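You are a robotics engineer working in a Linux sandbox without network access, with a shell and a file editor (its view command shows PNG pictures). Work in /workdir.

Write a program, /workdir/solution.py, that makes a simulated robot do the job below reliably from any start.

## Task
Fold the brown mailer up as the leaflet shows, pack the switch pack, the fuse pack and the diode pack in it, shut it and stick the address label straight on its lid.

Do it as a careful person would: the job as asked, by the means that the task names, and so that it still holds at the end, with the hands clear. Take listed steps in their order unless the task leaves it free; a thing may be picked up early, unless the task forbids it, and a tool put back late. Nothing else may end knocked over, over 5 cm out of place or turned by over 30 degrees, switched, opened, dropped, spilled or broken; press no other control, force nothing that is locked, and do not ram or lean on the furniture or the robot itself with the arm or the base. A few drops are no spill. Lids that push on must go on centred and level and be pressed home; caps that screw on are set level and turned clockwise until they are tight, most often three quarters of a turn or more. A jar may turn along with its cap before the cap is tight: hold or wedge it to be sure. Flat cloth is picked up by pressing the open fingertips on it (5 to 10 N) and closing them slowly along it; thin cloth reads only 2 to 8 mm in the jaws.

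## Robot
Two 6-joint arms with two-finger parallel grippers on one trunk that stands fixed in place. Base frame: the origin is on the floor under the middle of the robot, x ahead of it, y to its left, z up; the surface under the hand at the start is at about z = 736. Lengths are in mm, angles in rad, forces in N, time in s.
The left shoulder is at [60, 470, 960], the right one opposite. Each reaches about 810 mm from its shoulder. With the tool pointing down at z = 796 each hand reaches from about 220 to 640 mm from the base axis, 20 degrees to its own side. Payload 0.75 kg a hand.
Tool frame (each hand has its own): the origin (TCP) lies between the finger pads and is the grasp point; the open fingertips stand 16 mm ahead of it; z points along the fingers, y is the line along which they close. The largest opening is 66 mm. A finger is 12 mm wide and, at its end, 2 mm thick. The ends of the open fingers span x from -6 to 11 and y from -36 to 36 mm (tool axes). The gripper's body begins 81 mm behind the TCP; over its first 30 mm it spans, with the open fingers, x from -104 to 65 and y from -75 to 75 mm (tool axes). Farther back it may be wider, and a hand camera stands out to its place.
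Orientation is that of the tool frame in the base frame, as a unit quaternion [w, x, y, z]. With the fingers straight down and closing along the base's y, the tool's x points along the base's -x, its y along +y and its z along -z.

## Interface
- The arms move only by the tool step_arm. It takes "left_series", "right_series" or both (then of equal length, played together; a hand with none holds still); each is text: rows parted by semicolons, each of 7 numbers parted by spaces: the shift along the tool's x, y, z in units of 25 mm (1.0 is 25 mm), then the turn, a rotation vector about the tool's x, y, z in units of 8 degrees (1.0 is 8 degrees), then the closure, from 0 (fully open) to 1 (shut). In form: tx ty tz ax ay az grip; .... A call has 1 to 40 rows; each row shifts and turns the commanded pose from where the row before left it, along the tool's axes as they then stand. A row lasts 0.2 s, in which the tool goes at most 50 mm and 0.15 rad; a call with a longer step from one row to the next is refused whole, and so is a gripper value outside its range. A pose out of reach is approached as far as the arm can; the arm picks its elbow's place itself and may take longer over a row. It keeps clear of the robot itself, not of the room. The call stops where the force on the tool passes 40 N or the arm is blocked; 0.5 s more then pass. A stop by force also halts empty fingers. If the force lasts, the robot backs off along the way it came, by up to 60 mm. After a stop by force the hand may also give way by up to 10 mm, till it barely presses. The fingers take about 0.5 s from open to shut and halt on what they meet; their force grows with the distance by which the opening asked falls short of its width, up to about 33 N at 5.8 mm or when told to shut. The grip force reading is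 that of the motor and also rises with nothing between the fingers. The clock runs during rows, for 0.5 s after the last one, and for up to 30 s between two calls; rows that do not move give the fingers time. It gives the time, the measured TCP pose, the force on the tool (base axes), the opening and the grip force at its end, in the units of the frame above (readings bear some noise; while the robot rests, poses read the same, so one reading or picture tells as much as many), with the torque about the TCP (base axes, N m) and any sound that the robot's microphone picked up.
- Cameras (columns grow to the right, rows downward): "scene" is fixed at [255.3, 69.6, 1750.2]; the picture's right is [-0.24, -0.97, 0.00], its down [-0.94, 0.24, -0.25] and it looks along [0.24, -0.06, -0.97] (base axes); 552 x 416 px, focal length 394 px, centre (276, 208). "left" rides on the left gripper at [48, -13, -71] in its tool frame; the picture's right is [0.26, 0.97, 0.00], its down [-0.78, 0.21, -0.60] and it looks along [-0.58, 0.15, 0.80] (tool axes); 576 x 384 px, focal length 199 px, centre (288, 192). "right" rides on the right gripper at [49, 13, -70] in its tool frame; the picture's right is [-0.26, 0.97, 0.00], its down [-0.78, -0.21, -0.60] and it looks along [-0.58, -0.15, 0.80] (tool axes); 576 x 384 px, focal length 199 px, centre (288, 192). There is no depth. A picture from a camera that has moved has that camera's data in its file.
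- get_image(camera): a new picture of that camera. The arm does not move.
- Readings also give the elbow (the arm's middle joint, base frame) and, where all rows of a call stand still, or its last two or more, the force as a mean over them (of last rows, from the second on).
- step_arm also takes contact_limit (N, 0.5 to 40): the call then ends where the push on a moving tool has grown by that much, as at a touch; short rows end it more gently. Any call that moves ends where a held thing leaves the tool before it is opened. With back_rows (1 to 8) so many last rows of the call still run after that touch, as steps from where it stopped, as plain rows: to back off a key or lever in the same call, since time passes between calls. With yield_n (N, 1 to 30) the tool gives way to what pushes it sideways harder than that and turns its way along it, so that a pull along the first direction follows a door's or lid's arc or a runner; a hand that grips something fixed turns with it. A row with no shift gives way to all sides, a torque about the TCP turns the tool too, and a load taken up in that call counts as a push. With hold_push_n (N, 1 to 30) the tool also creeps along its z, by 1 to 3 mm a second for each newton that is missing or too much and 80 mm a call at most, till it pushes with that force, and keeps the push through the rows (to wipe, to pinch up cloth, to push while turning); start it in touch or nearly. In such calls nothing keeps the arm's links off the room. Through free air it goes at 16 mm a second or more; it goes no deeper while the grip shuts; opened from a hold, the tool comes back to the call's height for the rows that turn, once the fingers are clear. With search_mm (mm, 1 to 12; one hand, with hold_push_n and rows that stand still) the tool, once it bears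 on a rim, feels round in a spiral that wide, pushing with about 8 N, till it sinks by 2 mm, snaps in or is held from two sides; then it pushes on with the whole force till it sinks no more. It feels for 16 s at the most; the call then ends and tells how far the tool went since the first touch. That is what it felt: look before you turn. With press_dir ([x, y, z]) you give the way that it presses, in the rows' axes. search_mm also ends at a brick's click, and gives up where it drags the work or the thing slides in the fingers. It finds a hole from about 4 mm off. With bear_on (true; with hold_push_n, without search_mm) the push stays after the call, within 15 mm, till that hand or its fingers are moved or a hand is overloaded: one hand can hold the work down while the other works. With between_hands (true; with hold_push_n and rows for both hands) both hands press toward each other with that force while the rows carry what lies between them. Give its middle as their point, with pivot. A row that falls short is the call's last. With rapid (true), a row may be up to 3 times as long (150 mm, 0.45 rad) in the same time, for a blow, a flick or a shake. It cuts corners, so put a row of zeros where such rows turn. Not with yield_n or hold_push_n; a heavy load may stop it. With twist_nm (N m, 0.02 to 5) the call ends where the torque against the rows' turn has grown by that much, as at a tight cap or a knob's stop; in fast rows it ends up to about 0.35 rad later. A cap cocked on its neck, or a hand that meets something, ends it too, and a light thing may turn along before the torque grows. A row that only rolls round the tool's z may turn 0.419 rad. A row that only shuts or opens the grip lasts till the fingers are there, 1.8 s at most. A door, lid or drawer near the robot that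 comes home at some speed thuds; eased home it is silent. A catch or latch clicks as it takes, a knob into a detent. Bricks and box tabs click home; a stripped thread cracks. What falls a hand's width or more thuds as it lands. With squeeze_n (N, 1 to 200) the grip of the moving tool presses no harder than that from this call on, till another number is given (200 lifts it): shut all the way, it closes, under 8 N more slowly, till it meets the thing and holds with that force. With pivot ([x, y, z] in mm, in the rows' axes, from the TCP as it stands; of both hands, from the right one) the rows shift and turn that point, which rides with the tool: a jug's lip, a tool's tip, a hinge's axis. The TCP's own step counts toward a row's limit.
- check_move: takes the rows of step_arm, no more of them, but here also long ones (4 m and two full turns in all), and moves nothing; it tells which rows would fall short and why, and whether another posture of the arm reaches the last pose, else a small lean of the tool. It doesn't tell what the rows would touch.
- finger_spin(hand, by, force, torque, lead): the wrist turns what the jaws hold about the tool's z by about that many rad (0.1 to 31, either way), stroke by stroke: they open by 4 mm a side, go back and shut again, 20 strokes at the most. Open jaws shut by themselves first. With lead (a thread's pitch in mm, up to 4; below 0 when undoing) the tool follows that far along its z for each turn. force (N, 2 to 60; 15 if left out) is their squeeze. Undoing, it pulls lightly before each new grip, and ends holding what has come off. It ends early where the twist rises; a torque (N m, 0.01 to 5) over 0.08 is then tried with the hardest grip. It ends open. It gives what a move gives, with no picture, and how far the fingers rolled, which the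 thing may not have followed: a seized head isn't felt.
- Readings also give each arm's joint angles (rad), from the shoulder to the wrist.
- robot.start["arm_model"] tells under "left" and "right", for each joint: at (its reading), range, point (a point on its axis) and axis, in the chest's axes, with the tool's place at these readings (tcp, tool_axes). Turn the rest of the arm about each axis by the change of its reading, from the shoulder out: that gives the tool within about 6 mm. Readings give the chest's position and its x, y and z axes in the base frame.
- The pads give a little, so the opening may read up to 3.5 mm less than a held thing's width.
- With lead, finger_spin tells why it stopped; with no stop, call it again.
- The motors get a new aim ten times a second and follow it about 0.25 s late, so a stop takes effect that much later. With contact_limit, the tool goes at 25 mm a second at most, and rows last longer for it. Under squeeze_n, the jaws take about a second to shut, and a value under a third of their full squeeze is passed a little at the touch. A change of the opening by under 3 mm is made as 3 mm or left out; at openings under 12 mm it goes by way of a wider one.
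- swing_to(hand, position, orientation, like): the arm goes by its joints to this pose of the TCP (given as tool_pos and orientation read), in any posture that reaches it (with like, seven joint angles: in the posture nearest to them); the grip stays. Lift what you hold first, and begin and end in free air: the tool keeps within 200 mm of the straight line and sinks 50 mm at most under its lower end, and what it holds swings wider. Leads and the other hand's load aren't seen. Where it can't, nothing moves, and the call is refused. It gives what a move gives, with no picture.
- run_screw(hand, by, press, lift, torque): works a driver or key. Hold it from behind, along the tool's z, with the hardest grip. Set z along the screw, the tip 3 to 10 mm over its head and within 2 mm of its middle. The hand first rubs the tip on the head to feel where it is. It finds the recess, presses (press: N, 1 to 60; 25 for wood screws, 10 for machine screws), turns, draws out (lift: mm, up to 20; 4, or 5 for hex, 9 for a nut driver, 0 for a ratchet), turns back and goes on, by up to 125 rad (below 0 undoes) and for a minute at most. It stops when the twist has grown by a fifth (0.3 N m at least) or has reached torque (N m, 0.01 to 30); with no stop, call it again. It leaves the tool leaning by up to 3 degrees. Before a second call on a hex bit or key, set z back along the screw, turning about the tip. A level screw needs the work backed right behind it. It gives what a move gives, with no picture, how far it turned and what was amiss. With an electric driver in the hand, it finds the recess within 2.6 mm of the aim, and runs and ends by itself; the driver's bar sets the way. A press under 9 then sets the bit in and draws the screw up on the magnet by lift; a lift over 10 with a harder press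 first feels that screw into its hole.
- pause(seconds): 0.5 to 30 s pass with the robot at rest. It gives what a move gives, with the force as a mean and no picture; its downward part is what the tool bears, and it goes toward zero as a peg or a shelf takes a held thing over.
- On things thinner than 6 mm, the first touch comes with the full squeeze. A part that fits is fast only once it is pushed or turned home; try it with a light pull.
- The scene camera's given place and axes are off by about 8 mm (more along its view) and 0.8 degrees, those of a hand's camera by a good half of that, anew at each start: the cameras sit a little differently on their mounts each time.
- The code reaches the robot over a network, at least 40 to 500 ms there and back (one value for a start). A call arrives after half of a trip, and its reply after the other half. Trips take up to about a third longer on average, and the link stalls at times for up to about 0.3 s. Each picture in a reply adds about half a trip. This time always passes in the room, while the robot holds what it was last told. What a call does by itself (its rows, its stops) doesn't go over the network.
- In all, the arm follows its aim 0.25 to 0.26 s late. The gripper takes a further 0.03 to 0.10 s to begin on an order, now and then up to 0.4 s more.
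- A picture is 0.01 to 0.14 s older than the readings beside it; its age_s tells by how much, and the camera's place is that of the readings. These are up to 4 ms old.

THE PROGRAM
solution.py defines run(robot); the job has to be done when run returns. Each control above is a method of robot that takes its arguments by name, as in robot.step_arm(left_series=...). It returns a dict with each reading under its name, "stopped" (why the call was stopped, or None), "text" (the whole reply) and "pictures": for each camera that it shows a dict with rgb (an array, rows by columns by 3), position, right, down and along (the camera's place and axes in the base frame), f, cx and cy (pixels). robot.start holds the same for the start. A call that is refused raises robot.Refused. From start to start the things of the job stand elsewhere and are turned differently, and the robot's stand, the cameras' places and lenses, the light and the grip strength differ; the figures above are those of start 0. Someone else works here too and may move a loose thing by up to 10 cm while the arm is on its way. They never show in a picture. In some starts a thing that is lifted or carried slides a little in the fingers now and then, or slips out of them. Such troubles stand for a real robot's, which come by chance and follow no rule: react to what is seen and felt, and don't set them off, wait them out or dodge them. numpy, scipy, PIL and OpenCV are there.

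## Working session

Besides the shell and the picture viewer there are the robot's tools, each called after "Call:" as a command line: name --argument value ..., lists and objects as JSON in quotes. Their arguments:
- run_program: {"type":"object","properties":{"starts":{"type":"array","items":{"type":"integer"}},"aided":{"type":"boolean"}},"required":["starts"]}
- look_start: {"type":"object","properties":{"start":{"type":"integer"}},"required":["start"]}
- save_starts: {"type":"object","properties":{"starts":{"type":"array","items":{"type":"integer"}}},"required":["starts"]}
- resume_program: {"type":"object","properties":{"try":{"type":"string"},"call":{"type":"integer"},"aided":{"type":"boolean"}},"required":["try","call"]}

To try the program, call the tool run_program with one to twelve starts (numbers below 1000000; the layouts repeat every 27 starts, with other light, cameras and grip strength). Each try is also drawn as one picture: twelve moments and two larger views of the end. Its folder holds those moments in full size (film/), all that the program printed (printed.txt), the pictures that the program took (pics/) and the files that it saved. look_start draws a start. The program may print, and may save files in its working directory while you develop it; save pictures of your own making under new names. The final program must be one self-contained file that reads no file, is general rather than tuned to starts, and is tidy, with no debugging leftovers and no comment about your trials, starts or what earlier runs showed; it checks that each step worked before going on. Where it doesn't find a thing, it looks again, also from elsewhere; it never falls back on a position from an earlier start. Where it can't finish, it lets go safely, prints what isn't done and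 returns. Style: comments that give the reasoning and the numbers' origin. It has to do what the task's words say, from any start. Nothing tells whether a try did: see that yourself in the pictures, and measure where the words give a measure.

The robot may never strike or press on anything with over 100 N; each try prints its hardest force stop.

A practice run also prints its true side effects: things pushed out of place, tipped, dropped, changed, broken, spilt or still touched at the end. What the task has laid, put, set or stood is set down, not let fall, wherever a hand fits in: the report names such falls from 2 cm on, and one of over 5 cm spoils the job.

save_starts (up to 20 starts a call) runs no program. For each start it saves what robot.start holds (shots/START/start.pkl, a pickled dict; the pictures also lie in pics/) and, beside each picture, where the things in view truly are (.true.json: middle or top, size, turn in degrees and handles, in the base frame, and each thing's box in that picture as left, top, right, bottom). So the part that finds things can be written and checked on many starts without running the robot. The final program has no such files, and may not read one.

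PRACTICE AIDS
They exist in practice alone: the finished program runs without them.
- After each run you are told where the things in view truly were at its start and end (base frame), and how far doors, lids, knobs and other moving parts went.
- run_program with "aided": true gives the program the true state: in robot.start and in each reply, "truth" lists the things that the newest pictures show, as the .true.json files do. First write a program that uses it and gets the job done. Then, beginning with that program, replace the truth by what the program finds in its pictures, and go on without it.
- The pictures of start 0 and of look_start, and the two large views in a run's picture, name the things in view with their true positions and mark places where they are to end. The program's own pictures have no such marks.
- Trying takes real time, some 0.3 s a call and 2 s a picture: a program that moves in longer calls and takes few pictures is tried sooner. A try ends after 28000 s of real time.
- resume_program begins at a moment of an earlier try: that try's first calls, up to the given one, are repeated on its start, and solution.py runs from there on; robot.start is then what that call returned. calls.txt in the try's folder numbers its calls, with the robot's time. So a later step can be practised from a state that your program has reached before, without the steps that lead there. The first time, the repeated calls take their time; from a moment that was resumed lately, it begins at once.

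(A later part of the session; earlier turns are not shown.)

```bash
cd /workdir && W=330 ./l.sh
```

```text
== 070_start8
138 308s look M[480,-119,746]/175/0 F80 B35
138 308s engage R@[58,172,0] az90 el15 r180 f0.2 L@[138,15,3] az-60 el54 r90 f0
161 354s perform B57|B103|F87 B143 lid5 RBe-10 Rw-8|B148 lid-4 RBe-26|RBe-30|RBe-32|B140 lid0 RBe-16|B113|F84 B89 Rw-5
164 354s look M[489,-95,746]/177/0 F84 B89 RBe-16 Rw-5
167 372s look M[489,-95,746]/177/0 F84 B89 RBe-16 Rw-5 LFe2
174 391s look M[419,-182,746]/-80/0 F80 B85 RBe-16 Rw-5
178 400s engage R@[117,70,0] az20 el37 r90 f0.25 L@[-28,-94,2] az-128 el0 r90 f0
200 438s perform LBe-16|F91|B90 RBe5|RBe103 Rw50|B82 lid9 RBe124 Rw74|Rw77|RBe126|B88 RBe92 Rw46|RBe73|F80 lid1
203 438s look M[420,-182,746]/-79/0 F80 B88 RBe73 Rw44 LBe-16
207 443s engage R@[117,-70,0] az-50 el37 r90 f0.35 L@[-45,-94,2] az-128 el0 r90 f0
226 477s perform F91|RFe8|RFe127|RFe153|RFe93|RFe90|F80
229 477s look M[424,-180,746]/-78/0 F80 B85 RBe73 RFe90 Rw43 LBe-16
239 517s look M[339,-85,746]/120/0 F80 B85 RBe73 RFe90 Rw43 LBe-16
248 540s look M[360,-63,746]/110/0 F79 B85 RBe73 RFe90 Rw43 LBe-16
252 550s engage L@[215,-30,1] az12 el0 r270 f74 R@[-20,-25,3] az180 el68 r180 f0
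269 578s perform Ro6 Rt17 Ri21|Ro14 Rt20|Ro2 Ri8
272 578s look M[362,-68,746]/109/0 F79 B85 RBe73 RFe90 Ro2 Rt20 Ri8 Rw43 LBe-16
276 586s look M[362,-68,746]/109/0 F79 B85 RBe73 RFe90 Ro2 Rt7 Ri8 Rw43 LBe-16
280 588s engage L@[197,12,0] az-15 el0 r270 f70 R@[-28,-94,2] az-128 el0 r270 f0
294 615s perform F90|Ro12 Rt15 Ri15|B81 Ro42 Rt21 Ri20|RBe89 Ro88 Rw123|B70 Rt52 Ri56 Rw62|Ri26 Rw58|F80
297 615s look M[361,-69,746]/110/0 F80 B70 RBe91 RFe90 Ro90 Rt52 Ri26 Rw58 LBe-16
301 619s look M[361,-69,746]/110/0 F80 B70 RBe73 RFe90 Ro47 Rt24 Ri26 Rw58 LBe-16
305 622s engage L@[195,-25,0] az-0 el0 r270 f0 R@[-45,-94,2] az-115 el0 r270 f0
322 654s perform F91|RBe78 Ro65 Rw81|RBe93 Ro90 Ri49 Rw62|RBe89 Ri80|Ri119|Ro87 Ri91|RBe73 Ro51 Ri65|F80
325 654s look M[360,-70,746]/111/0 F80 B69 RBe73 RFe90 Ro51 Rt35 Ri65 Rw62 LBe-16
329 656s engage L@[195,-12,0] az-10 el0 r270 f0 R@[-45,-94,2] az-115 el0 r270 f0
346 683s STOP stopped in row 4 (left hand): the force on the tool passed its limit at 50 N (the readings are from after the stop); the commanded pose is now the mea
348 685s perform F90|RBe76 Ro60 Rt40 Ri70|RBe89 Ro68 Ri75|B72 RBe124 Ro79 Rt101 Ri-2|Ro86 Rt90 Ri6|Rt87 Ri10
348 685s SETBACK 7 a move was cut short (stopped in row 4 (left hand): the force on the tool passed i)
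352 696s look M[358,-73,746]/111/0 F80 B70 RBe74 RFe90 Ro51 Rt54 Ri28 Rw62 LBe-16
states 138 164 178 203 207 229 252 272 280 297 305 325 329
```

```bash
cd /workdir && cat > dev/tr3.py <<'E'
"""tr3.py run first last l|r panel: nearest hand ball to a panel at true angles"""
import sys,pickle; sys.path.insert(0,'/workdir'); from lib import *
f=open(f'/workdir/runs/{sys.argv[1]}/log.pkl','rb'); a,b=map(int,sys.argv[2:4]); arm={'l':'left','r':'right'}[sys.argv[4]]; name=sys.argv[5]
np.set_printoptions(suppress=True,precision=0,linewidth=200)
while True:
    try: e=pickle.load(f)
    except EOFError: break
    if a<=e['n']<=b and 'time' in e and arm+'_tool_pos' in e:
        sent,q,sense,push,zero,trim,foot,mount=e['cmd'][arm]; S=SHOULDER[arm]
        rep=pose_of(Rotation.from_quat(np.roll(e[arm+'_orientation'],-1)).as_matrix(),e[arm+'_tool_pos']); qm=backward(S,rep)+zero
        t,A=e['true']; m=Mailer(angles={**e['mailer'][1],**A}); T=inverse(e['mailer'][0])@foot@forward(S,qm); h=hand_balls(e[arm+'_gripper_width']); B=moved_balls(T,h)
        g=m.distance(B[:,:3],[name])-h[:,3]; i=g.argmin()
        print(e['n'],'%.0f'%A[name],'tip',apply(T,TIP),'ball',h[i],'at',B[i,:3],'gap %.0f'%g[i],rotate(inverse(e['mailer'][0]),e[arm+'_wrist_force']))
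E
python3 dev/tr3.py 070_start8 188 197 r 'right wing'; ls runs/070_start8/film | head -20
```

```text
188 -5 tip [136.  84.  49.] ball [  9.  11. -36.  12.] at [171.  91.  89.] gap 39 [-1. -7.  3.]
189 -5 tip [136.  84.  49.] ball [  9.  11. -36.  12.] at [171.  91.  89.] gap 39 [-2. -7.  3.]
190 -5 tip [135.  84.  46.] ball [  9.  11. -36.  12.] at [170.  91.  86.] gap 40 [ -1. -11.   4.]
191 -5 tip [112.  76.  16.] ball [ 10.  63. -90.  15.] at [158.  86. 130.] gap 20 [1. 6. 3.]
192 -5 tip [117.  56.  21.] ball [ 10.  63. -90.  15.] at [162.  59. 136.] gap 21 [ 1. 17. -8.]
193 50 tip [70. 21. 25.] ball [ 10.  63. -90.  15.] at [108.   5. 141.] gap -11 [ 7.  9. -6.]
194 74 tip [54. 33. 26.] ball [ 10.  63. -90.  15.] at [ 89.  12. 142.] gap -12 [ 5.  9. -6.]
195 77 tip [52. 32. 26.] ball [ 10.  63. -90.  15.] at [ 87.  11. 142.] gap -12 [ 4.  9. -5.]
196 78 tip [52. 32. 26.] ball [ 10.  63. -90.  15.] at [ 87.  11. 142.] gap -12 [ 3.  8. -4.]
197 46 tip [82. 18. 21.] ball [ 10.  63. -90.  15.] at [123.   8. 136.] gap -3 [ -1. -10.   5.]
00_0s.png
01_42s.png
02_105s.png
03_151s.png
04_213s.png
05_308s.png
06_423s.png
07_517s.png
08_578s.png
09_616s.png
10_657s.png
11_697s.png
```

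```bash
cd /workdir && cat > /tmp/e.py <<'E'
import sys; sys.path.insert(0,'/workdir/dev')
from ed import sub
sub('55','back_to=0.0, slide=NO_PUSH):','back_to=0.0, slide=NO_PUSH, haste=1.0):')
sub('55','ways.follow * share * sum(','ways.follow * min(haste * share, 1) * sum(')
sub('55','min(0), 0, 12)','min(0), 0, 18)')
sub('55','ways.cost + 2 * np.maximum(1 - room, 0))','ways.cost + 5 * np.maximum(1.25 - room, 0) ** 2)')
sub('70','rubbing=others, back_to=0.45)','rubbing=others, back_to=0.45, haste=2.5)')
sub('70',"for a in (120, depth)])]","for a in (120, 140, depth)], -20 * Z + 3 * Y)]")
sub('70',"on_card([138], (-10, 15, 40))","on_card([140], (-30, -5, 20))")
E
python3 /tmp/e.py; python3 build.py; cat > /tmp/a.py <<'E'
import sys; sys.path.insert(0,'/workdir/dev'); from ways import *
s=Mailer(angles={'front wall':90,'back wall':90})
for e in ENDS: show(fold_ear(s,'right',e).strokes[0])
show(fold_ear(s,'right',e).strokes[1])
for k in crease_back_wall(Mailer(angles={'front wall':80,'back wall':35}),160).strokes: show(k)
s=s.bent({'right front ear':85,'right back ear':85})
for k in raise_side(s,'right').strokes: show(k)
E
python3 /tmp/a.py
```

```text
24 20/37/90/1/0.25:2.2 60/37/270/1/0.5:2.3 40/37/270/1/0.35:2.5 30/37/270/1/0.25:2.5 50/37/270/1/0.5:2.7 30/37/90/1/0.35:3.1 20/42/90/1/0.25:3.3 50/37/180/1/0.5:3.3
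36 -80/37/60/1/0.5:2.0 -30/37/60/1/0.15:2.6 -60/42/330/1/0.5:2.7 -80/42/60/1/0.5:2.8 -40/37/60/1/0.25:3.0 -20/37/240/1/0.15:3.0 -40/42/330/1/0.35:3.1 -60/37/60/1/0.35:3.1
34 -90/0/90/-1/0:0.1 -90/0/270/1/0:0.1 -90/0/270/1/0:0.1 -90/0/90/-1/0:0.1 -90/0/90/-1/0:0.1 -90/0/270/1/0:0.1 -102/0/270/1/0:0.1 -102/0/270/1/0:0.1
20 105/15/180/1/0.35:3.7 105/15/180/1/0.5:3.7 105/15/180/1/0.2:3.7 75/15/180/1/0.35:3.7 75/15/180/1/0.5:3.7 75/15/180/1/0.2:3.7 75/15/270/1/0.2:3.7 105/15/90/1/0.2:3.7
260 -30/54/225/1/0:0.0 30/54/135/1/0:0.0 30/54/225/1/0:0.0 0/54/225/1/0:0.0 180/54/135/1/0:0.0 150/54/225/1/0:0.0 30/54/225/1/0:0.0 30/54/135/1/0:0.0
108 0/0/270/1/74:0.0 0/0/270/1/74:0.0 0/0/270/1/74:0.0 0/0/90/-1/74:0.0 0/0/90/-1/74:0.0 0/0/90/-1/74:0.1 -12/0/270/1/74:0.4 -12/0/90/-1/74:0.4
0
```

```bash
cd /workdir && cat > /tmp/e.py <<'E'
import sys; sys.path.insert(0,'/workdir/dev')
from ed import sub
s=open('/workdir/src/55_strokes.py').read()
a=s.index('        room, alive = np.full('); b=s.index('        self.keys = [key._replace(tool=key.tool[alive])')
s=s[:a]+'''        room, alive = np.full((2, len(ways.cost)), np.inf), np.arange(len(ways.cost))
        for key in keys[len(keys) // 2:] + keys[:len(keys) // 2] + [keys[2]._replace(shape=s) for s in also_clear_of]:
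            hand = hand_balls(key.gap)
            balls = moved_balls(key.tool[alive], hand)
            gaps = np.minimum(key.shape.distance(balls[..., :3], [n for n in NAMES if n not in key.touching]),
                              balls[..., 2] + 0.06 * (TIP_Z - hand[:, 2])) - hand[:, 3]
            # The farther from the tips, the less sure is a ball's place relative to the card.
            shares = (gaps + 1) / (np.minimum(0.17 * (TIP_Z - hand[:, 2]), 20) + 1)
            room[:, alive] = np.minimum(room[:, alive], [part.min(1) for part in np.split(shares, [20], 1)])
            alive = alive[room[:, alive].min(0) > 0.3]
        # A finger that brushes the card does less harm than the hand's body.
        self.ways = some(ways._replace(cost=ways.cost + [2, 5] @ np.maximum([[1.0], [1.25]] - room, 0) ** 2), alive)
'''+s[b:]
s=s.replace('keys_for, also_clear_of=(), fingers=(1,)):','keys_for, also_clear_of=()):').replace(', keys_for, fingers=BOTH)',', keys_for)').replace('keys_for, also_clear_of, BOTH)','keys_for, also_clear_of)')
a=s.index('def scooping('); b=s.index('def astride(')
s=s[:a]+s[b:]
open('/workdir/src/55_strokes.py','w').write(s)
s=open('/workdir/src/70_folding.py').read()
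a=s.index('def raise_side('); b=s.index('def roll_side(')
s=s[:a]+'''def raise_side(shape, side):
    """The push is made in line with the hand that holds the front wall."""
    along = SIDES[side] * np.array([28, 37])
    return Task([raising(shape, f'{side} inner wall', along, side_angles(side, 12, 22, 32), 2.9), holding_front(shape, side, 5)])


'''+s[b:]
open('/workdir/src/70_folding.py','w').write(s)
sub('70','def holding_front(shape, side, *also_clear_of):','def holding_front(shape, side, toward=0.0):')
sub('70','also_clear_of=also_clear_of, push=-8 * Z','push=toward * SIDES[side] * X - 11 * Z')
sub('70',"spots_on('lid', 58, (-58, -20, 20, 58))","spots_on('lid', 82, (-58, -20, 20, 58))")
sub('70',"slide=-46 * Y","slide=-70 * Y")
sub('dev/why.py',"wanted=np.clip(0.15*norm(hand[:,:3]-tips[:,:,None]).min(0),0,12)","wanted=np.minimum(0.17*(TIP_Z-hand[:,2]),20)")
E
python3 /tmp/e.py; python3 build.py; python3 /tmp/a.py;  N=100 ./go.sh x_back 063_start8/state_134 | grep -v step | cut -c1-120
```

```text
24 50/37/270/1/0.5:1.5 20/37/90/1/0.25:2.4 60/37/270/1/0.5:2.4 40/37/270/1/0.35:2.7 30/37/270/1/0.25:3.0 30/37/90/1/0.35:3.2 60/37/90/1/0.5:3.3 20/42/90/1/0.25:3.7
35 -80/37/60/1/0.5:2.0 -60/42/330/1/0.5:2.1 -40/42/330/1/0.35:2.2 -30/37/60/1/0.15:2.5 -30/42/330/1/0.25:2.8 -60/37/60/1/0.35:2.9 -20/42/330/1/0.25:3.0 -40/37/60/1/0.25:3.0
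34 -90/0/90/-1/0:0.1 -90/0/270/1/0:0.1 -90/0/270/1/0:0.1 -90/0/90/-1/0:0.1 -90/0/90/-1/0:0.1 -90/0/270/1/0:0.1 -102/0/270/1/0:0.1 -102/0/90/-1/0:0.1
56 120/15/270/1/0.2:2.9 60/15/90/1/0.2:2.9 60/15/90/1/0.35:3.1 120/15/270/1/0.35:3.1 120/15/225/1/0.2:3.2 60/15/135/1/0.2:3.2 60/15/180/1/0.2:3.4 120/15/180/1/0.2:3.4
258 0/43/135/1/0:0.0 -30/43/135/1/0:0.0 -30/43/225/1/0:0.0 0/43/225/1/0:0.0 0/43/135/1/0:0.0 30/54/135/1/0:0.0 30/43/135/1/0:0.0 0/54/225/1/0:0.0
58 0/0/90/-1/74:0.0 0/0/90/-1/82:0.0 0/0/270/1/82:0.0 0/0/270/1/74:0.0 0/0/90/-1/82:0.0 0/0/90/-1/74:0.0 0/0/270/1/82:0.0 0/0/270/1/74:0.0
35 -90/0/90/-1/0:0.1 -90/0/270/1/0:0.1 -90/0/90/-1/0:0.1 -90/0/270/1/0:0.1 -90/0/270/1/0:0.1 -90/0/90/-1/0:0.1 -102/0/270/1/0:0.1 -102/0/90/-1/0:0.1
139 321s tow R@[55,-94,2] az-78 el0 r90 f0(480.0,-180.0)/160.0
140 331s engage R@[58,196,0] az90 el15 r90 f0.35 L@[140,-30,3] az-30 el54 r225 f0
155 390s tow R@[55,-94,2] az-90 el0 r270 f0(400.0,-180.0)/-90.0
156 398s engage R@[117,70,0] az30 el37 r90 f0.35 L@[-28,-94,2] az-128 el0 r90 f0
167 427s engage R@[117,-70,0] az-30 el32 r60 f0.15 L@[-28,-94,2] az-128 el0 r90 f0
178 456s engage R@[215,-28,1] az-0 el0 r90 f82 L@[-28,-94,2] az-128 el0 r90 f0
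193 506s tow R@[28,-94,2] az-102 el0 r270 f0(360.0,-80.0)/110.0
194 513s engage L@[197,-25,0] az-15 el0 r270 f70 R@[-28,-94,2] az-140 el0 r90 f0
205 543s engage L@[195,12,0] az-30 el0 r270 f0 R@[-45,-94,2] az-115 el0 r270 f0
216 575s engage R@[-117,70,0] az150 el37 r270 f0.35 L@[28,-94,2] az-65 el0 r90 f0
227 606s engage R@[-117,-70,0] az-160 el37 r30 f0.15 L@[28,-94,2] az-65 el0 r90 f0
238 636s engage R@[-215,-37,1] az180 el0 r90 f82 L@[28,-94,2] az-65 el0 r90 f0
248 659s SETBACK 11 there is no place on the table where the arms can do this
250 667s SETBACK 11 there is no place on the table where the arms can do this
```

```bash
cd /workdir && cat > /tmp/e.py <<'E'
import sys; sys.path.insert(0,'/workdir/dev')
from ed import sub
sub('55','''[n for n in NAMES if n not in key.touching]),
                              balls[..., 2] + 0.06 * (TIP_Z - hand[:, 2])) - hand[:, 3]''','''[n for n in NAMES if n not in key.touching]) - hand[:, 3],
                              1.5 * (balls[..., 2] - hand[:, 3]))''')
sub('55','under_edge(bent, name, ways, axes, axes[:, :3, 2]), OPEN, bent','under_edge(bent, name, ways, axes, axes[:, :3, 2], 40.0), 40.0, bent')
sub('55','(-30, -15, 0, 15, 30), (58, 70, 82))','(-40, -25, -12, 0, 12, 25, 40), (48, 58, 70))')
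sub('70','side_angles(side, 90, 15, 35), side_angles(side, 90, 60, 60)','side_angles(side, 90, 20, 25), side_angles(side, 90, 52, 38)')
E
python3 /tmp/e.py; python3 build.py; cat > /tmp/a.py <<'E'
import sys; sys.path.insert(0,'/workdir/dev'); from ways import *
s=Mailer(angles={'front wall':90,'back wall':90,'right front ear':85,'right back ear':85})
show(roll_side(s.bent(side_angles('right',2,7,10)),'right').strokes[0])
why(lambda:roll_side(s.bent(side_angles('right',2,7,10)),'right'),limit=40)
show(lock_side(s.bent(side_angles('right',47,25,20)),'right').strokes[0])
E
python3 /tmp/a.py | awk 'NR%3==1 || NR>41'
```

```text
66 -12/0/270/1/58:0.1 -12/0/270/1/70:0.1 -12/0/270/1/48:0.1 -25/0/270/1/70:0.3 -25/0/270/1/48:0.3 -25/0/270/1/48:0.3 -25/0/270/1/58:0.3 -25/0/90/-1/58:0.3
[197. -12.   0.] head -25 f 1.0 58 room 2.16 key 8 tuck ball 34 gap 38
[197. -12.   0.] head -25 f 1.0 70 room 2.12 key 7 tuck ball 34 gap 37
[197. -25.   0.] head -40 f -1.0 58 room 1.92 key 8 right wall top ball 25 gap 24
[197.   0.   0.] head -25 f 1.0 48 room 1.54 key 8 right wall top ball 22 gap 14
[197. -25.   0.] head -12 f 1.0 48 room 1.53 key 8 right wing ball 34 gap 26
[197.  12.   0.] head -40 f -1.0 58 room 1.47 key 8 tuck ball 35 gap 30
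[197. -12.   0.] head -25 f -1.0 48 room 1.42 key 8 lid ball 35 gap 29
[197.  12.   0.] head -40 f -1.0 48 room 1.31 key 8 right wall top ball 25 gap 16
[197. -25.   0.] head -25 f -1.0 58 room 1.30 key 8 tuck ball 35 gap 26
[197.   0.   0.] head -40 f 1.0 58 room 1.21 key 1 table ball 35 gap 24
[197. -25.   0.] head -40 f 1.0 48 room 1.14 key 1 table ball 29 gap 21
[197.   0.   0.] head -40 f 1.0 70 room 1.13 key 1 table ball 35 gap 23
[197.   0.   0.] head -25 f -1.0 48 room 1.12 key 8 lid ball 35 gap 23
5 -30/0/270/-1/0:2.5 -10/0/270/-1/0:2.7 -20/0/270/-1/0:2.9 0/0/270/-1/0:3.2 -30/0/90/1/0:4.5
```

```bash
cd /workdir && cat > /tmp/a.py <<'E'
import sys; sys.path.insert(0,'/workdir/dev'); from ways import *
s=Mailer(angles={'front wall':90,'back wall':90,'right front ear':85,'right back ear':85})
why(lambda:lock_side(s.bent(side_angles('right',47,25,20)),'right'),limit=22)
E
python3 /tmp/a.py | awk 'NR%2==1'
```

```text
[195.  25.   0.] head -30 f -1.0 0 room 0.61 key 10 right wing ball 34 gap 10
[195.   0.   0.] head -20 f -1.0 0 room 0.52 key 12 front wall ball 24 gap 6
[195.   0.   0.] head -30 f 1.0 0 room 0.34 key 12 front wall ball 27 gap 3
[195.  12.   0.] head -20 f -1.0 0 room 0.24 key 10 right wing ball 34 gap 3
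[195.  25.   0.] head -40 f -1.0 0 room 0.03 key 14 front wall ball 24 gap -1
[195.   0.   0.] head 0 f 1.0 0 room -0.01 key 11 right wing ball 35 gap -1
[195.   0.   0.] head -10 f -1.0 0 room -0.15 key 9 right wing ball 34 gap -4
[195.  25.   0.] head 0 f -1.0 0 room -0.20 key 11 right wing ball 36 gap -5
[195.   0.   0.] head -30 f -1.0 0 room -0.26 key 12 front wall ball 24 gap -4
[195. -12.   0.] head -20 f -1.0 0 room -0.31 key 12 front wall ball 20 gap -4
[195. -25.   0.] head -10 f -1.0 0 room -0.33 key 12 front wall ball 20 gap -4
```

```bash
cd /workdir && cat > /tmp/e.py <<'E'
import sys; sys.path.insert(0,'/workdir/dev')
from ed import sub
sub('70','((45, 25, 26), (92, 38, 26), (85, 60, 6), (90, 90, 0))','((45, 25, 20), (92, 38, 20), (85, 60, 4), (90, 90, 0))')
sub('70','spots_on(name, 42, (-25, -12, 0, 12, 25)), range(-40, 41, 10)','spots_on(name, 36, range(-28, 29, 7)), range(-42, 43, 6)')
E
python3 /tmp/e.py; N=100 ./go.sh x_back 070_start8/state_164 | cut -c1-120 | grep -e tow -e SETB -e DONE -e 'step 7'
```

```text
169 380s tow R@[55,-94,2] az-78 el0 r270 f0(420.0,-180.0)/-90.0
213 498s step 7 [34, 32]
229 557s tow R@[-28,-94,2] az-90 el0 r270 f0(340.0,-80.0)/110.0
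284 709s DONE
```

Call:
resume_program --try "070_start8" --call 164 --aided true

```text
start 8: the program crashed; ended at 678 s after 197 calls; force stops 1, the hardest at 40 N; side effects: none; picture: runs/071_start8/film.png
truly, at the start (base frame, mm): brown mailer middle [460.0, -242.0, 746.0], turned 3.0 degrees; switch pack middle [305.0, 65.0, 753.0], turned 39.0 degrees; brown mailer inside top [460.0, -238.0, 748.0], turned 3.0 degrees; fuse pack middle [399.0, 77.0, 753.0], turned 27.0 degrees; diode pack middle [413.0, 158.0, 753.0], turned 112.0 degrees; address label middle [541.0, 6.0, 820.0], turned -60.0 degrees; brown mailer left outer wall middle [346.0, -249.0, 746.0], turned to -0.0 degrees (shut 90.0, open 0.0); brown mailer left wall top middle [311.0, -251.0, 746.0], turned to -0.0 degrees (shut 90.0, open 0.0); brown mailer left back ear middle [353.0, -167.0, 746.0], turned to 0.0 degrees (shut 90.0, open 0.0); brown mailer tuck flap middle [446.0, -1.0, 746.0], turned to -0.0 degrees (shut 90.0, open 0.0); brown mailer left inner wall middle [277.0, -253.0, 746.0], turned to -0.0 degrees (shut 90.0, open 0.0); brown mailer left front ear middle [363.0, -330.0, 746.0], turned to -0.0 degrees (shut 90.0, open 0.0); brown mailer back wall middle [456.0, -159.0, 746.0], turned to -0.0 degrees (shut 90.0, open 0.0); brown mailer left lid wing middle [356.0, -84.0, 746.0], turned to 0.0 degrees (shut 90.0, open 0.0); brown mailer front wall middle [465.0, -325.0, 746.0], turned to 0.0 degrees (shut 90.0, open 0.0); brown mailer lid middle [451.0, -78.0, 746.0], turned to -0.0 degrees (shut 90.0, open 0.0)
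truly, at the end (base frame, mm): brown mailer middle [434.0, -160.0, 746.0], turned -91.0 degrees; switch pack middle [305.0, 65.0, 753.0], turned 39.0 degrees; brown mailer inside top [438.0, -160.0, 748.0], turned -91.0 degrees; fuse pack middle [398.0, 79.0, 753.0], turned 23.0 degrees; diode pack middle [413.0, 158.0, 753.0], turned 112.0 degrees; address label middle [541.0, 6.0, 820.0], turned -60.0 degrees; brown mailer right inner wall middle [432.0, -267.0, 825.0], turned to 68.5 degrees (shut 90.0, open 0.0); brown mailer right wall top middle [432.0, -285.0, 798.0], turned to 10.2 degrees (shut 90.0, open 0.0); brown mailer right lid wing middle [494.0, -256.0, 859.0], turned to -4.6 degrees (shut 90.0, open 0.0); thumb screw middle [493.0, -678.0, 803.0], turned -89.0 degrees; brown mailer right front ear middle [398.0, -240.0, 780.0], turned to 88.6 degrees (shut 90.0, open 0.0); brown mailer right outer wall middle [432.0, -263.0, 771.0], turned to 50.9 degrees (shut 90.0, open 0.0); brown mailer right back ear middle [464.0, -243.0, 778.0], turned to 84.2 degrees (shut 90.0, open 0.0); brown mailer tuck flap middle [501.0, -161.0, 936.0], turned to -0.0 degrees (shut 90.0, open 0.0); brown mailer lid middle [494.0, -161.0, 859.0], turned to -0.1 degrees (shut 90.0, open 0.0); brown mailer front wall middle [377.0, -159.0, 777.0], turned to 80.1 degrees (shut 90.0, open 0.0)
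truly, parts that move: brown mailer left outer wall turns from 90 (shut) to 0 (open) degrees: -0 at the start, -0 to 0.5 on the way, 0.2 at the end; brown mailer left wall top turns from 90 (shut) to 0 (open) degrees: -0 at the start, -0.2 to -0 on the way, -0.1 at the end; brown mailer left back ear turns from 90 (shut) to 0 (open) degrees: 0 at the start, -16.3 to 0 on the way, -16.1 at the end; brown mailer tuck flap turns from 90 (shut) to 0 (open) degrees: -0 at the start, -0 to -0 on the way, -0 at the end; brown mailer left inner wall turns from 90 (shut) to 0 (open) degrees: -0 at the start, -0 to -0 on the way, -0 at the end; brown mailer left front ear turns from 90 (shut) to 0 (open) degrees: -0 at the start, -0 to 1.6 on the way, 1.3 at the end; brown mailer back wall turns from 90 (shut) to 0 (open) degrees: -0 at the start, -0 to 149.2 on the way, 85.5 at the end; brown mailer left lid wing turns from 90 (shut) to 0 (open) degrees: 0 at the start, -1.2 to 0.2 on the way, -1.2 at the end
test
```

```bash
cd /workdir && W=330 ./l.sh
```

```text
== 071_start8
167 370s look M[489,-95,746]/177/0 F84 B89 RBe-16 Rw-5 LFe2
174 389s look M[418,-182,746]/-91/0 F80 B86 RBe-16 Rw-5
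178 397s look M[418,-182,746]/-91/0 F80 B86 RBe-16 Rw-5 LBe-16
182 402s engage R@[117,70,0] az40 el37 r90 f0.35 L@[-45,-94,2] az-128 el0 r90 f0
200 435s perform F91|RBe10|RBe71|B80 RBe139|RBe121|RBe82|F80
203 435s look M[419,-180,746]/-90/0 F80 B80 RBe82 Rw-5 LBe-16
207 442s engage R@[117,-70,0] az-10 el37 r300 f0.15 L@[-45,-94,2] az-128 el0 r90 f0
232 484s perform F91|RFe15|RFe126|RFe151|RFe99|RFe89|F80
235 484s look M[420,-181,746]/-90/0 F80 B79 RBe81 RFe89 Rw-5 LBe-16
239 490s engage R@[215,-28,1] az-0 el0 r90 f82 L@[-45,-94,2] az-128 el0 r90 f0
266 532s perform F90|Rt14 Ri16|Ri46|Rt-1 Ri20|F80
269 532s look M[422,-182,746]/-90/0 F80 B79 RBe81 RFe89 Ri20 Rw-5 LBe-16
273 540s engage R@[197,-12,0] az-0 el0 r270 f48 L@[-45,-94,2] az-128 el0 r90 f0
293 573s perform F91|Ro10 Rt6 Ri32|Ro46 Rt10 Ri39|RBe89 Ro88|Rt6 Ri48|Rt1 Ri34|F80|RBe82
296 573s look M[427,-182,746]/-89/0 F80 B78 RBe82 RFe89 Ro87 Ri34 Rw-5 LBe-16
301 587s look M[427,-182,746]/-89/0 F80 B78 RBe82 RFe89 Ro45 Ri34 Rw-5 LBe-16
305 590s engage R@[189,-28,0] az6 el0 r270 f0 L@[-45,-94,2] az-128 el0 r90 f0
327 628s perform F92|Ro58 Ri40|RBe90 Ro90 Rt21 Ri74|Rt17 Ri123|Rt57|Ro87 Rt40 Ri100|RBe82 Ro51 Rt28 Ri69|F80
330 628s look M[430,-184,746]/-88/0 F80 B78 RBe82 RFe89 Ro51 Rt28 Ri69 Rw-5 LBe-16
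334 632s engage R@[189,-28,0] az6 el0 r270 f0 L@[-45,-94,2] az-128 el0 r90 f0
355 663s STOP stopped in row 8 (right hand): the force on the tool passed its limit at 40 N (the readings are from after the stop); the commanded pose is now the me
357 665s perform F91|Ro59|RBe100 Ro70 Rt31 Ri82|B92 RBe145 Ro85 Rt1 Ri110|RBe89 Ro88 Rt14 Ri98
357 665s SETBACK 7 a move was cut short (stopped in row 8 (right hand): the force on the tool passed )
361 677s look M[434,-160,746]/-91/0 F80 B86 RBe84 RFe89 Ro51 Rt10 Ri68 Rw-5 LBe-16
states 182 203 207 235 239 269 273 296 305 330 334
```

```bash
cd /workdir && cat > /tmp/e.py <<'E'
import sys; sys.path.insert(0,'/workdir/dev')
from ed import sub
s=open('/workdir/src/55_strokes.py').read()
a=s.index('def rolling('); b=s.index('def sweeping(')
s=s[:a]+'''def doubling(shape, name, base, ways, goals, dwell):
    """Fold a flap over until it lies on the base panel, from the side of the fold: one finger pushes it round,
    the other stays just behind the base, and the hand shuts on the two.  Each goal gives the hinges' angles
    and how much nearer to the fold than its spot the finger bears by then.  follow is how far the hand turns."""
    sandwich = [name, PANELS[name].parent, base] + [n for n in NAMES if n.endswith('ear')]

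    def keys_for(shape, ways):
        shapes, nearer = [shape], [0.0]
        for angles, by in goals:
            leg = on_the_way(shapes[-1], [angles], 24)[1:]
            shapes, nearer = shapes + leg, nearer + [*np.linspace(nearer[-1], by, len(leg) + 1)[1:]]
        arc = []
        for bent, by in zip(shapes, nearer):
            left = shapes[-1].slope(name) - bent.slope(name)
            frame = shapes[-1].frame[base] @ turn(hinge_axis(name), -np.clip(left - 15, 0, ways.follow))
            axes, across = frame @ ways.axes, frame[:, :3, 2]
            here = ways._replace(spot=ways.spot - by * PANELS[name].outward)
            height = apply(inverse(bent.frame[base]) @ bent.frame[name], here.spot[0])[2]
            gap = min((height + 2) / (across[0] @ bent.frame[base][:3, 2]), OPEN) * (left < 200)
            tool = under_edge(bent, name, here, axes, axes[:, :3, 2] - FINGER_TAPER * across, gap)
            arc.append(Key(tool, gap, bent, sandwich, speed=22 if left < 150 else 60))
        near = arc[0]._replace(tool=arc[0].tool @ shift(-8 * Z))
        off = arc[-1]._replace(tool=arc[-1].tool @ shift(-4 * Z), gap=36.0, wait=0.4)
        return [backed_off(near), near, *arc, arc[-1]._replace(gap=0.0, wait=dwell), off,
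                backed_off(off, 25, 0)._replace(gap=OPEN, speed=50), backed_off(off, 70, 0)._replace(gap=OPEN)]

    return Stroke(shape, ways, keys_for)


'''+s[b:]
open('/workdir/src/55_strokes.py','w').write(s)
sub('55','along, goal, lift, then=()):','along, goal, lift, shove, then=()):')
sub('55','press, shapes = -9 * outward,','press, shapes = -shove * outward,')
s=open('/workdir/src/70_folding.py').read()
a=s.index('def roll_side(')
s=s[:a]+'''def roll_side(shape, side):
    """Of the two creases at the wall's top, the first has to be bent fully before the second gives way;
    else the tab stays above its slot.  So the finger bears close to them at that stage."""
    name, now = f'{side} inner wall', [shape.angles[n] for n in side_angles(side, 0, 0, 0)]
    stages = ((60, 4, 4), 16), ((90, 12, 8), 31), ((90, 97, 20), 32), ((90, 88, 55), 18), ((90, 90, 90), 12)
    goals = [(side_angles(side, *np.maximum(angles, np.minimum(now, 88))), nearer) for angles, nearer in stages]
    ways = astride(name, spots_on(name, 46, range(-28, 29, 7)), range(-42, 43, 6), [48], 1)
    return Task([doubling(shape, name, f'{side} outer wall', ways, goals, 1.6), holding_front(shape, side, 2)])
'''
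a=s.index('def crease_back_wall('); b=s.index('def holding_front(')
s=s[:a]+'''def lift_front_wall(shape):
    """Take the front wall while the blank is tipped up, set the bottom down and bend the wall up against the table."""
    goals = {'bottom': 0, 'front wall': max(shape.slope('front wall'), 55)}, {'front wall': 118}, {'front wall': 70}
    return Task([pinching(shape, 'front wall', spots_on('front wall', 42, (-55, -28, 28, 55), MID), goals)])


def crease_wall(shape, end):
    """A crease springs back by nearly half, so a wall stands only after it has been folded almost flat."""
    wall = f'{end} wall'
    now = shape.angles[wall]
    name, out, slide = ('lid', 82, -72 * Y) if end == 'back' else (wall, 50, NO_PUSH)
    ways = all_ways(spots_on(name, out, (-58, -25, 25, 58)), ENDS[end] * np.arange(30, 151, 15), (15, 22, 30, 42),
                    UPPER_ROLLS, follows=(0.2, 0.35, 0.5, 0.65))
    stroke = sweeping(shape, name, ways, {wall: 170}, dwell=8, back_to=(88 - now) / (170 - now), slide=slide,
                      rubbing=['front wall'] * (end == 'back'), force=5)
    holder = pressing(shape, on_card([140], (-25, 0, 25)), [shape.bent({wall: a}) for a in (120, 145, 170)],
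                      3 * ENDS[end] * Y - 20 * Z)
    return Task([stroke, holder], out_of_line(X, 90))


'''+s[b:]
open('/workdir/src/70_folding.py','w').write(s)
sub('70',"side_angles(side, 12, 22, 32), 2.9), holding_front(shape, side, 5)","side_angles(side, 36, 6, 5), 1.5, 6), holding_front(shape, side, 2)")
sub('55','haste=1.0):','haste=1.0, force=0.0):')
sub('55','gap, bent, rubbing)','gap, bent, rubbing, push=force * share * (not off) * frame[:3, 2])')
open('/workdir/dev/x_back.py','w').write('''STEPS=[(tip_up,1,{'bottom':42,'back wall':42},lambda A:A['back wall']>25),
 (lift_front_wall,0,{'bottom':0,'front wall':62},lambda A:A['front wall']>35),
 (lambda s:crease_wall(s,'back'),0,{'back wall':95},lambda A:A['back wall']>70),
 (lambda s:crease_wall(s,'front'),0,{'front wall':95},lambda A:A['front wall']>82)]
for d in SIDES:
    STEPS+=[(lambda s,d=d,e=e:fold_ear(s,d,e),0,{f'{d} {e} ear':82,f'{e} wall':90},lambda A,n=f'{d} {e} ear':A[n]>68) for e in ('back','front')]
    sl=lambda A,d=d:sum(A[n] for n in side_angles(d,0,0,0))
    STEPS+=[(lambda s,d=d:raise_side(s,d),0,side_angles(d,12,0,0),lambda A,sl=sl:sl(A)>6),
      (lambda s,d=d:roll_side(s,d),0,side_angles(d,90,90,90),lambda A,sl=sl:sl(A)>255)]
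def main(robot):
    fine('perform',8)
    steps(begin(robot,Handler),STEPS)
''')
E
python3 /tmp/e.py; N=100 ./go.sh x_back 063_start8/state_81 | cut -c1-120 | grep -v engage
```

```text
81 161s step 1 [50]
86 177s tow R@[55,-94,2] az-90 el0 r90 f0(440.0,-260.0)/10.0
96 197s step 2 [200, 240]
101 215s tow R@[55,-94,2] az-115 el0 r90 f0(440.0,-320.0)/120.0
106 233s tow R@[28,-94,2] az-53 el0 r270 f0(480.0,-240.0)/150.0
117 275s step 3 [409, 246]
122 296s tow R@[28,-94,2] az-53 el0 r270 f0(420.0,-260.0)/130.0
127 314s tow R@[-55,-94,2] az-65 el0 r90 f0(340.0,-260.0)/90.0
138 347s step 4 [6, 0]
138 347s SETBACK 4 there is no place on the table where the arms can do this
139 353s step 4 [6, 0]
139 353s SETBACK 4 there is no place on the table where the arms can do this
```

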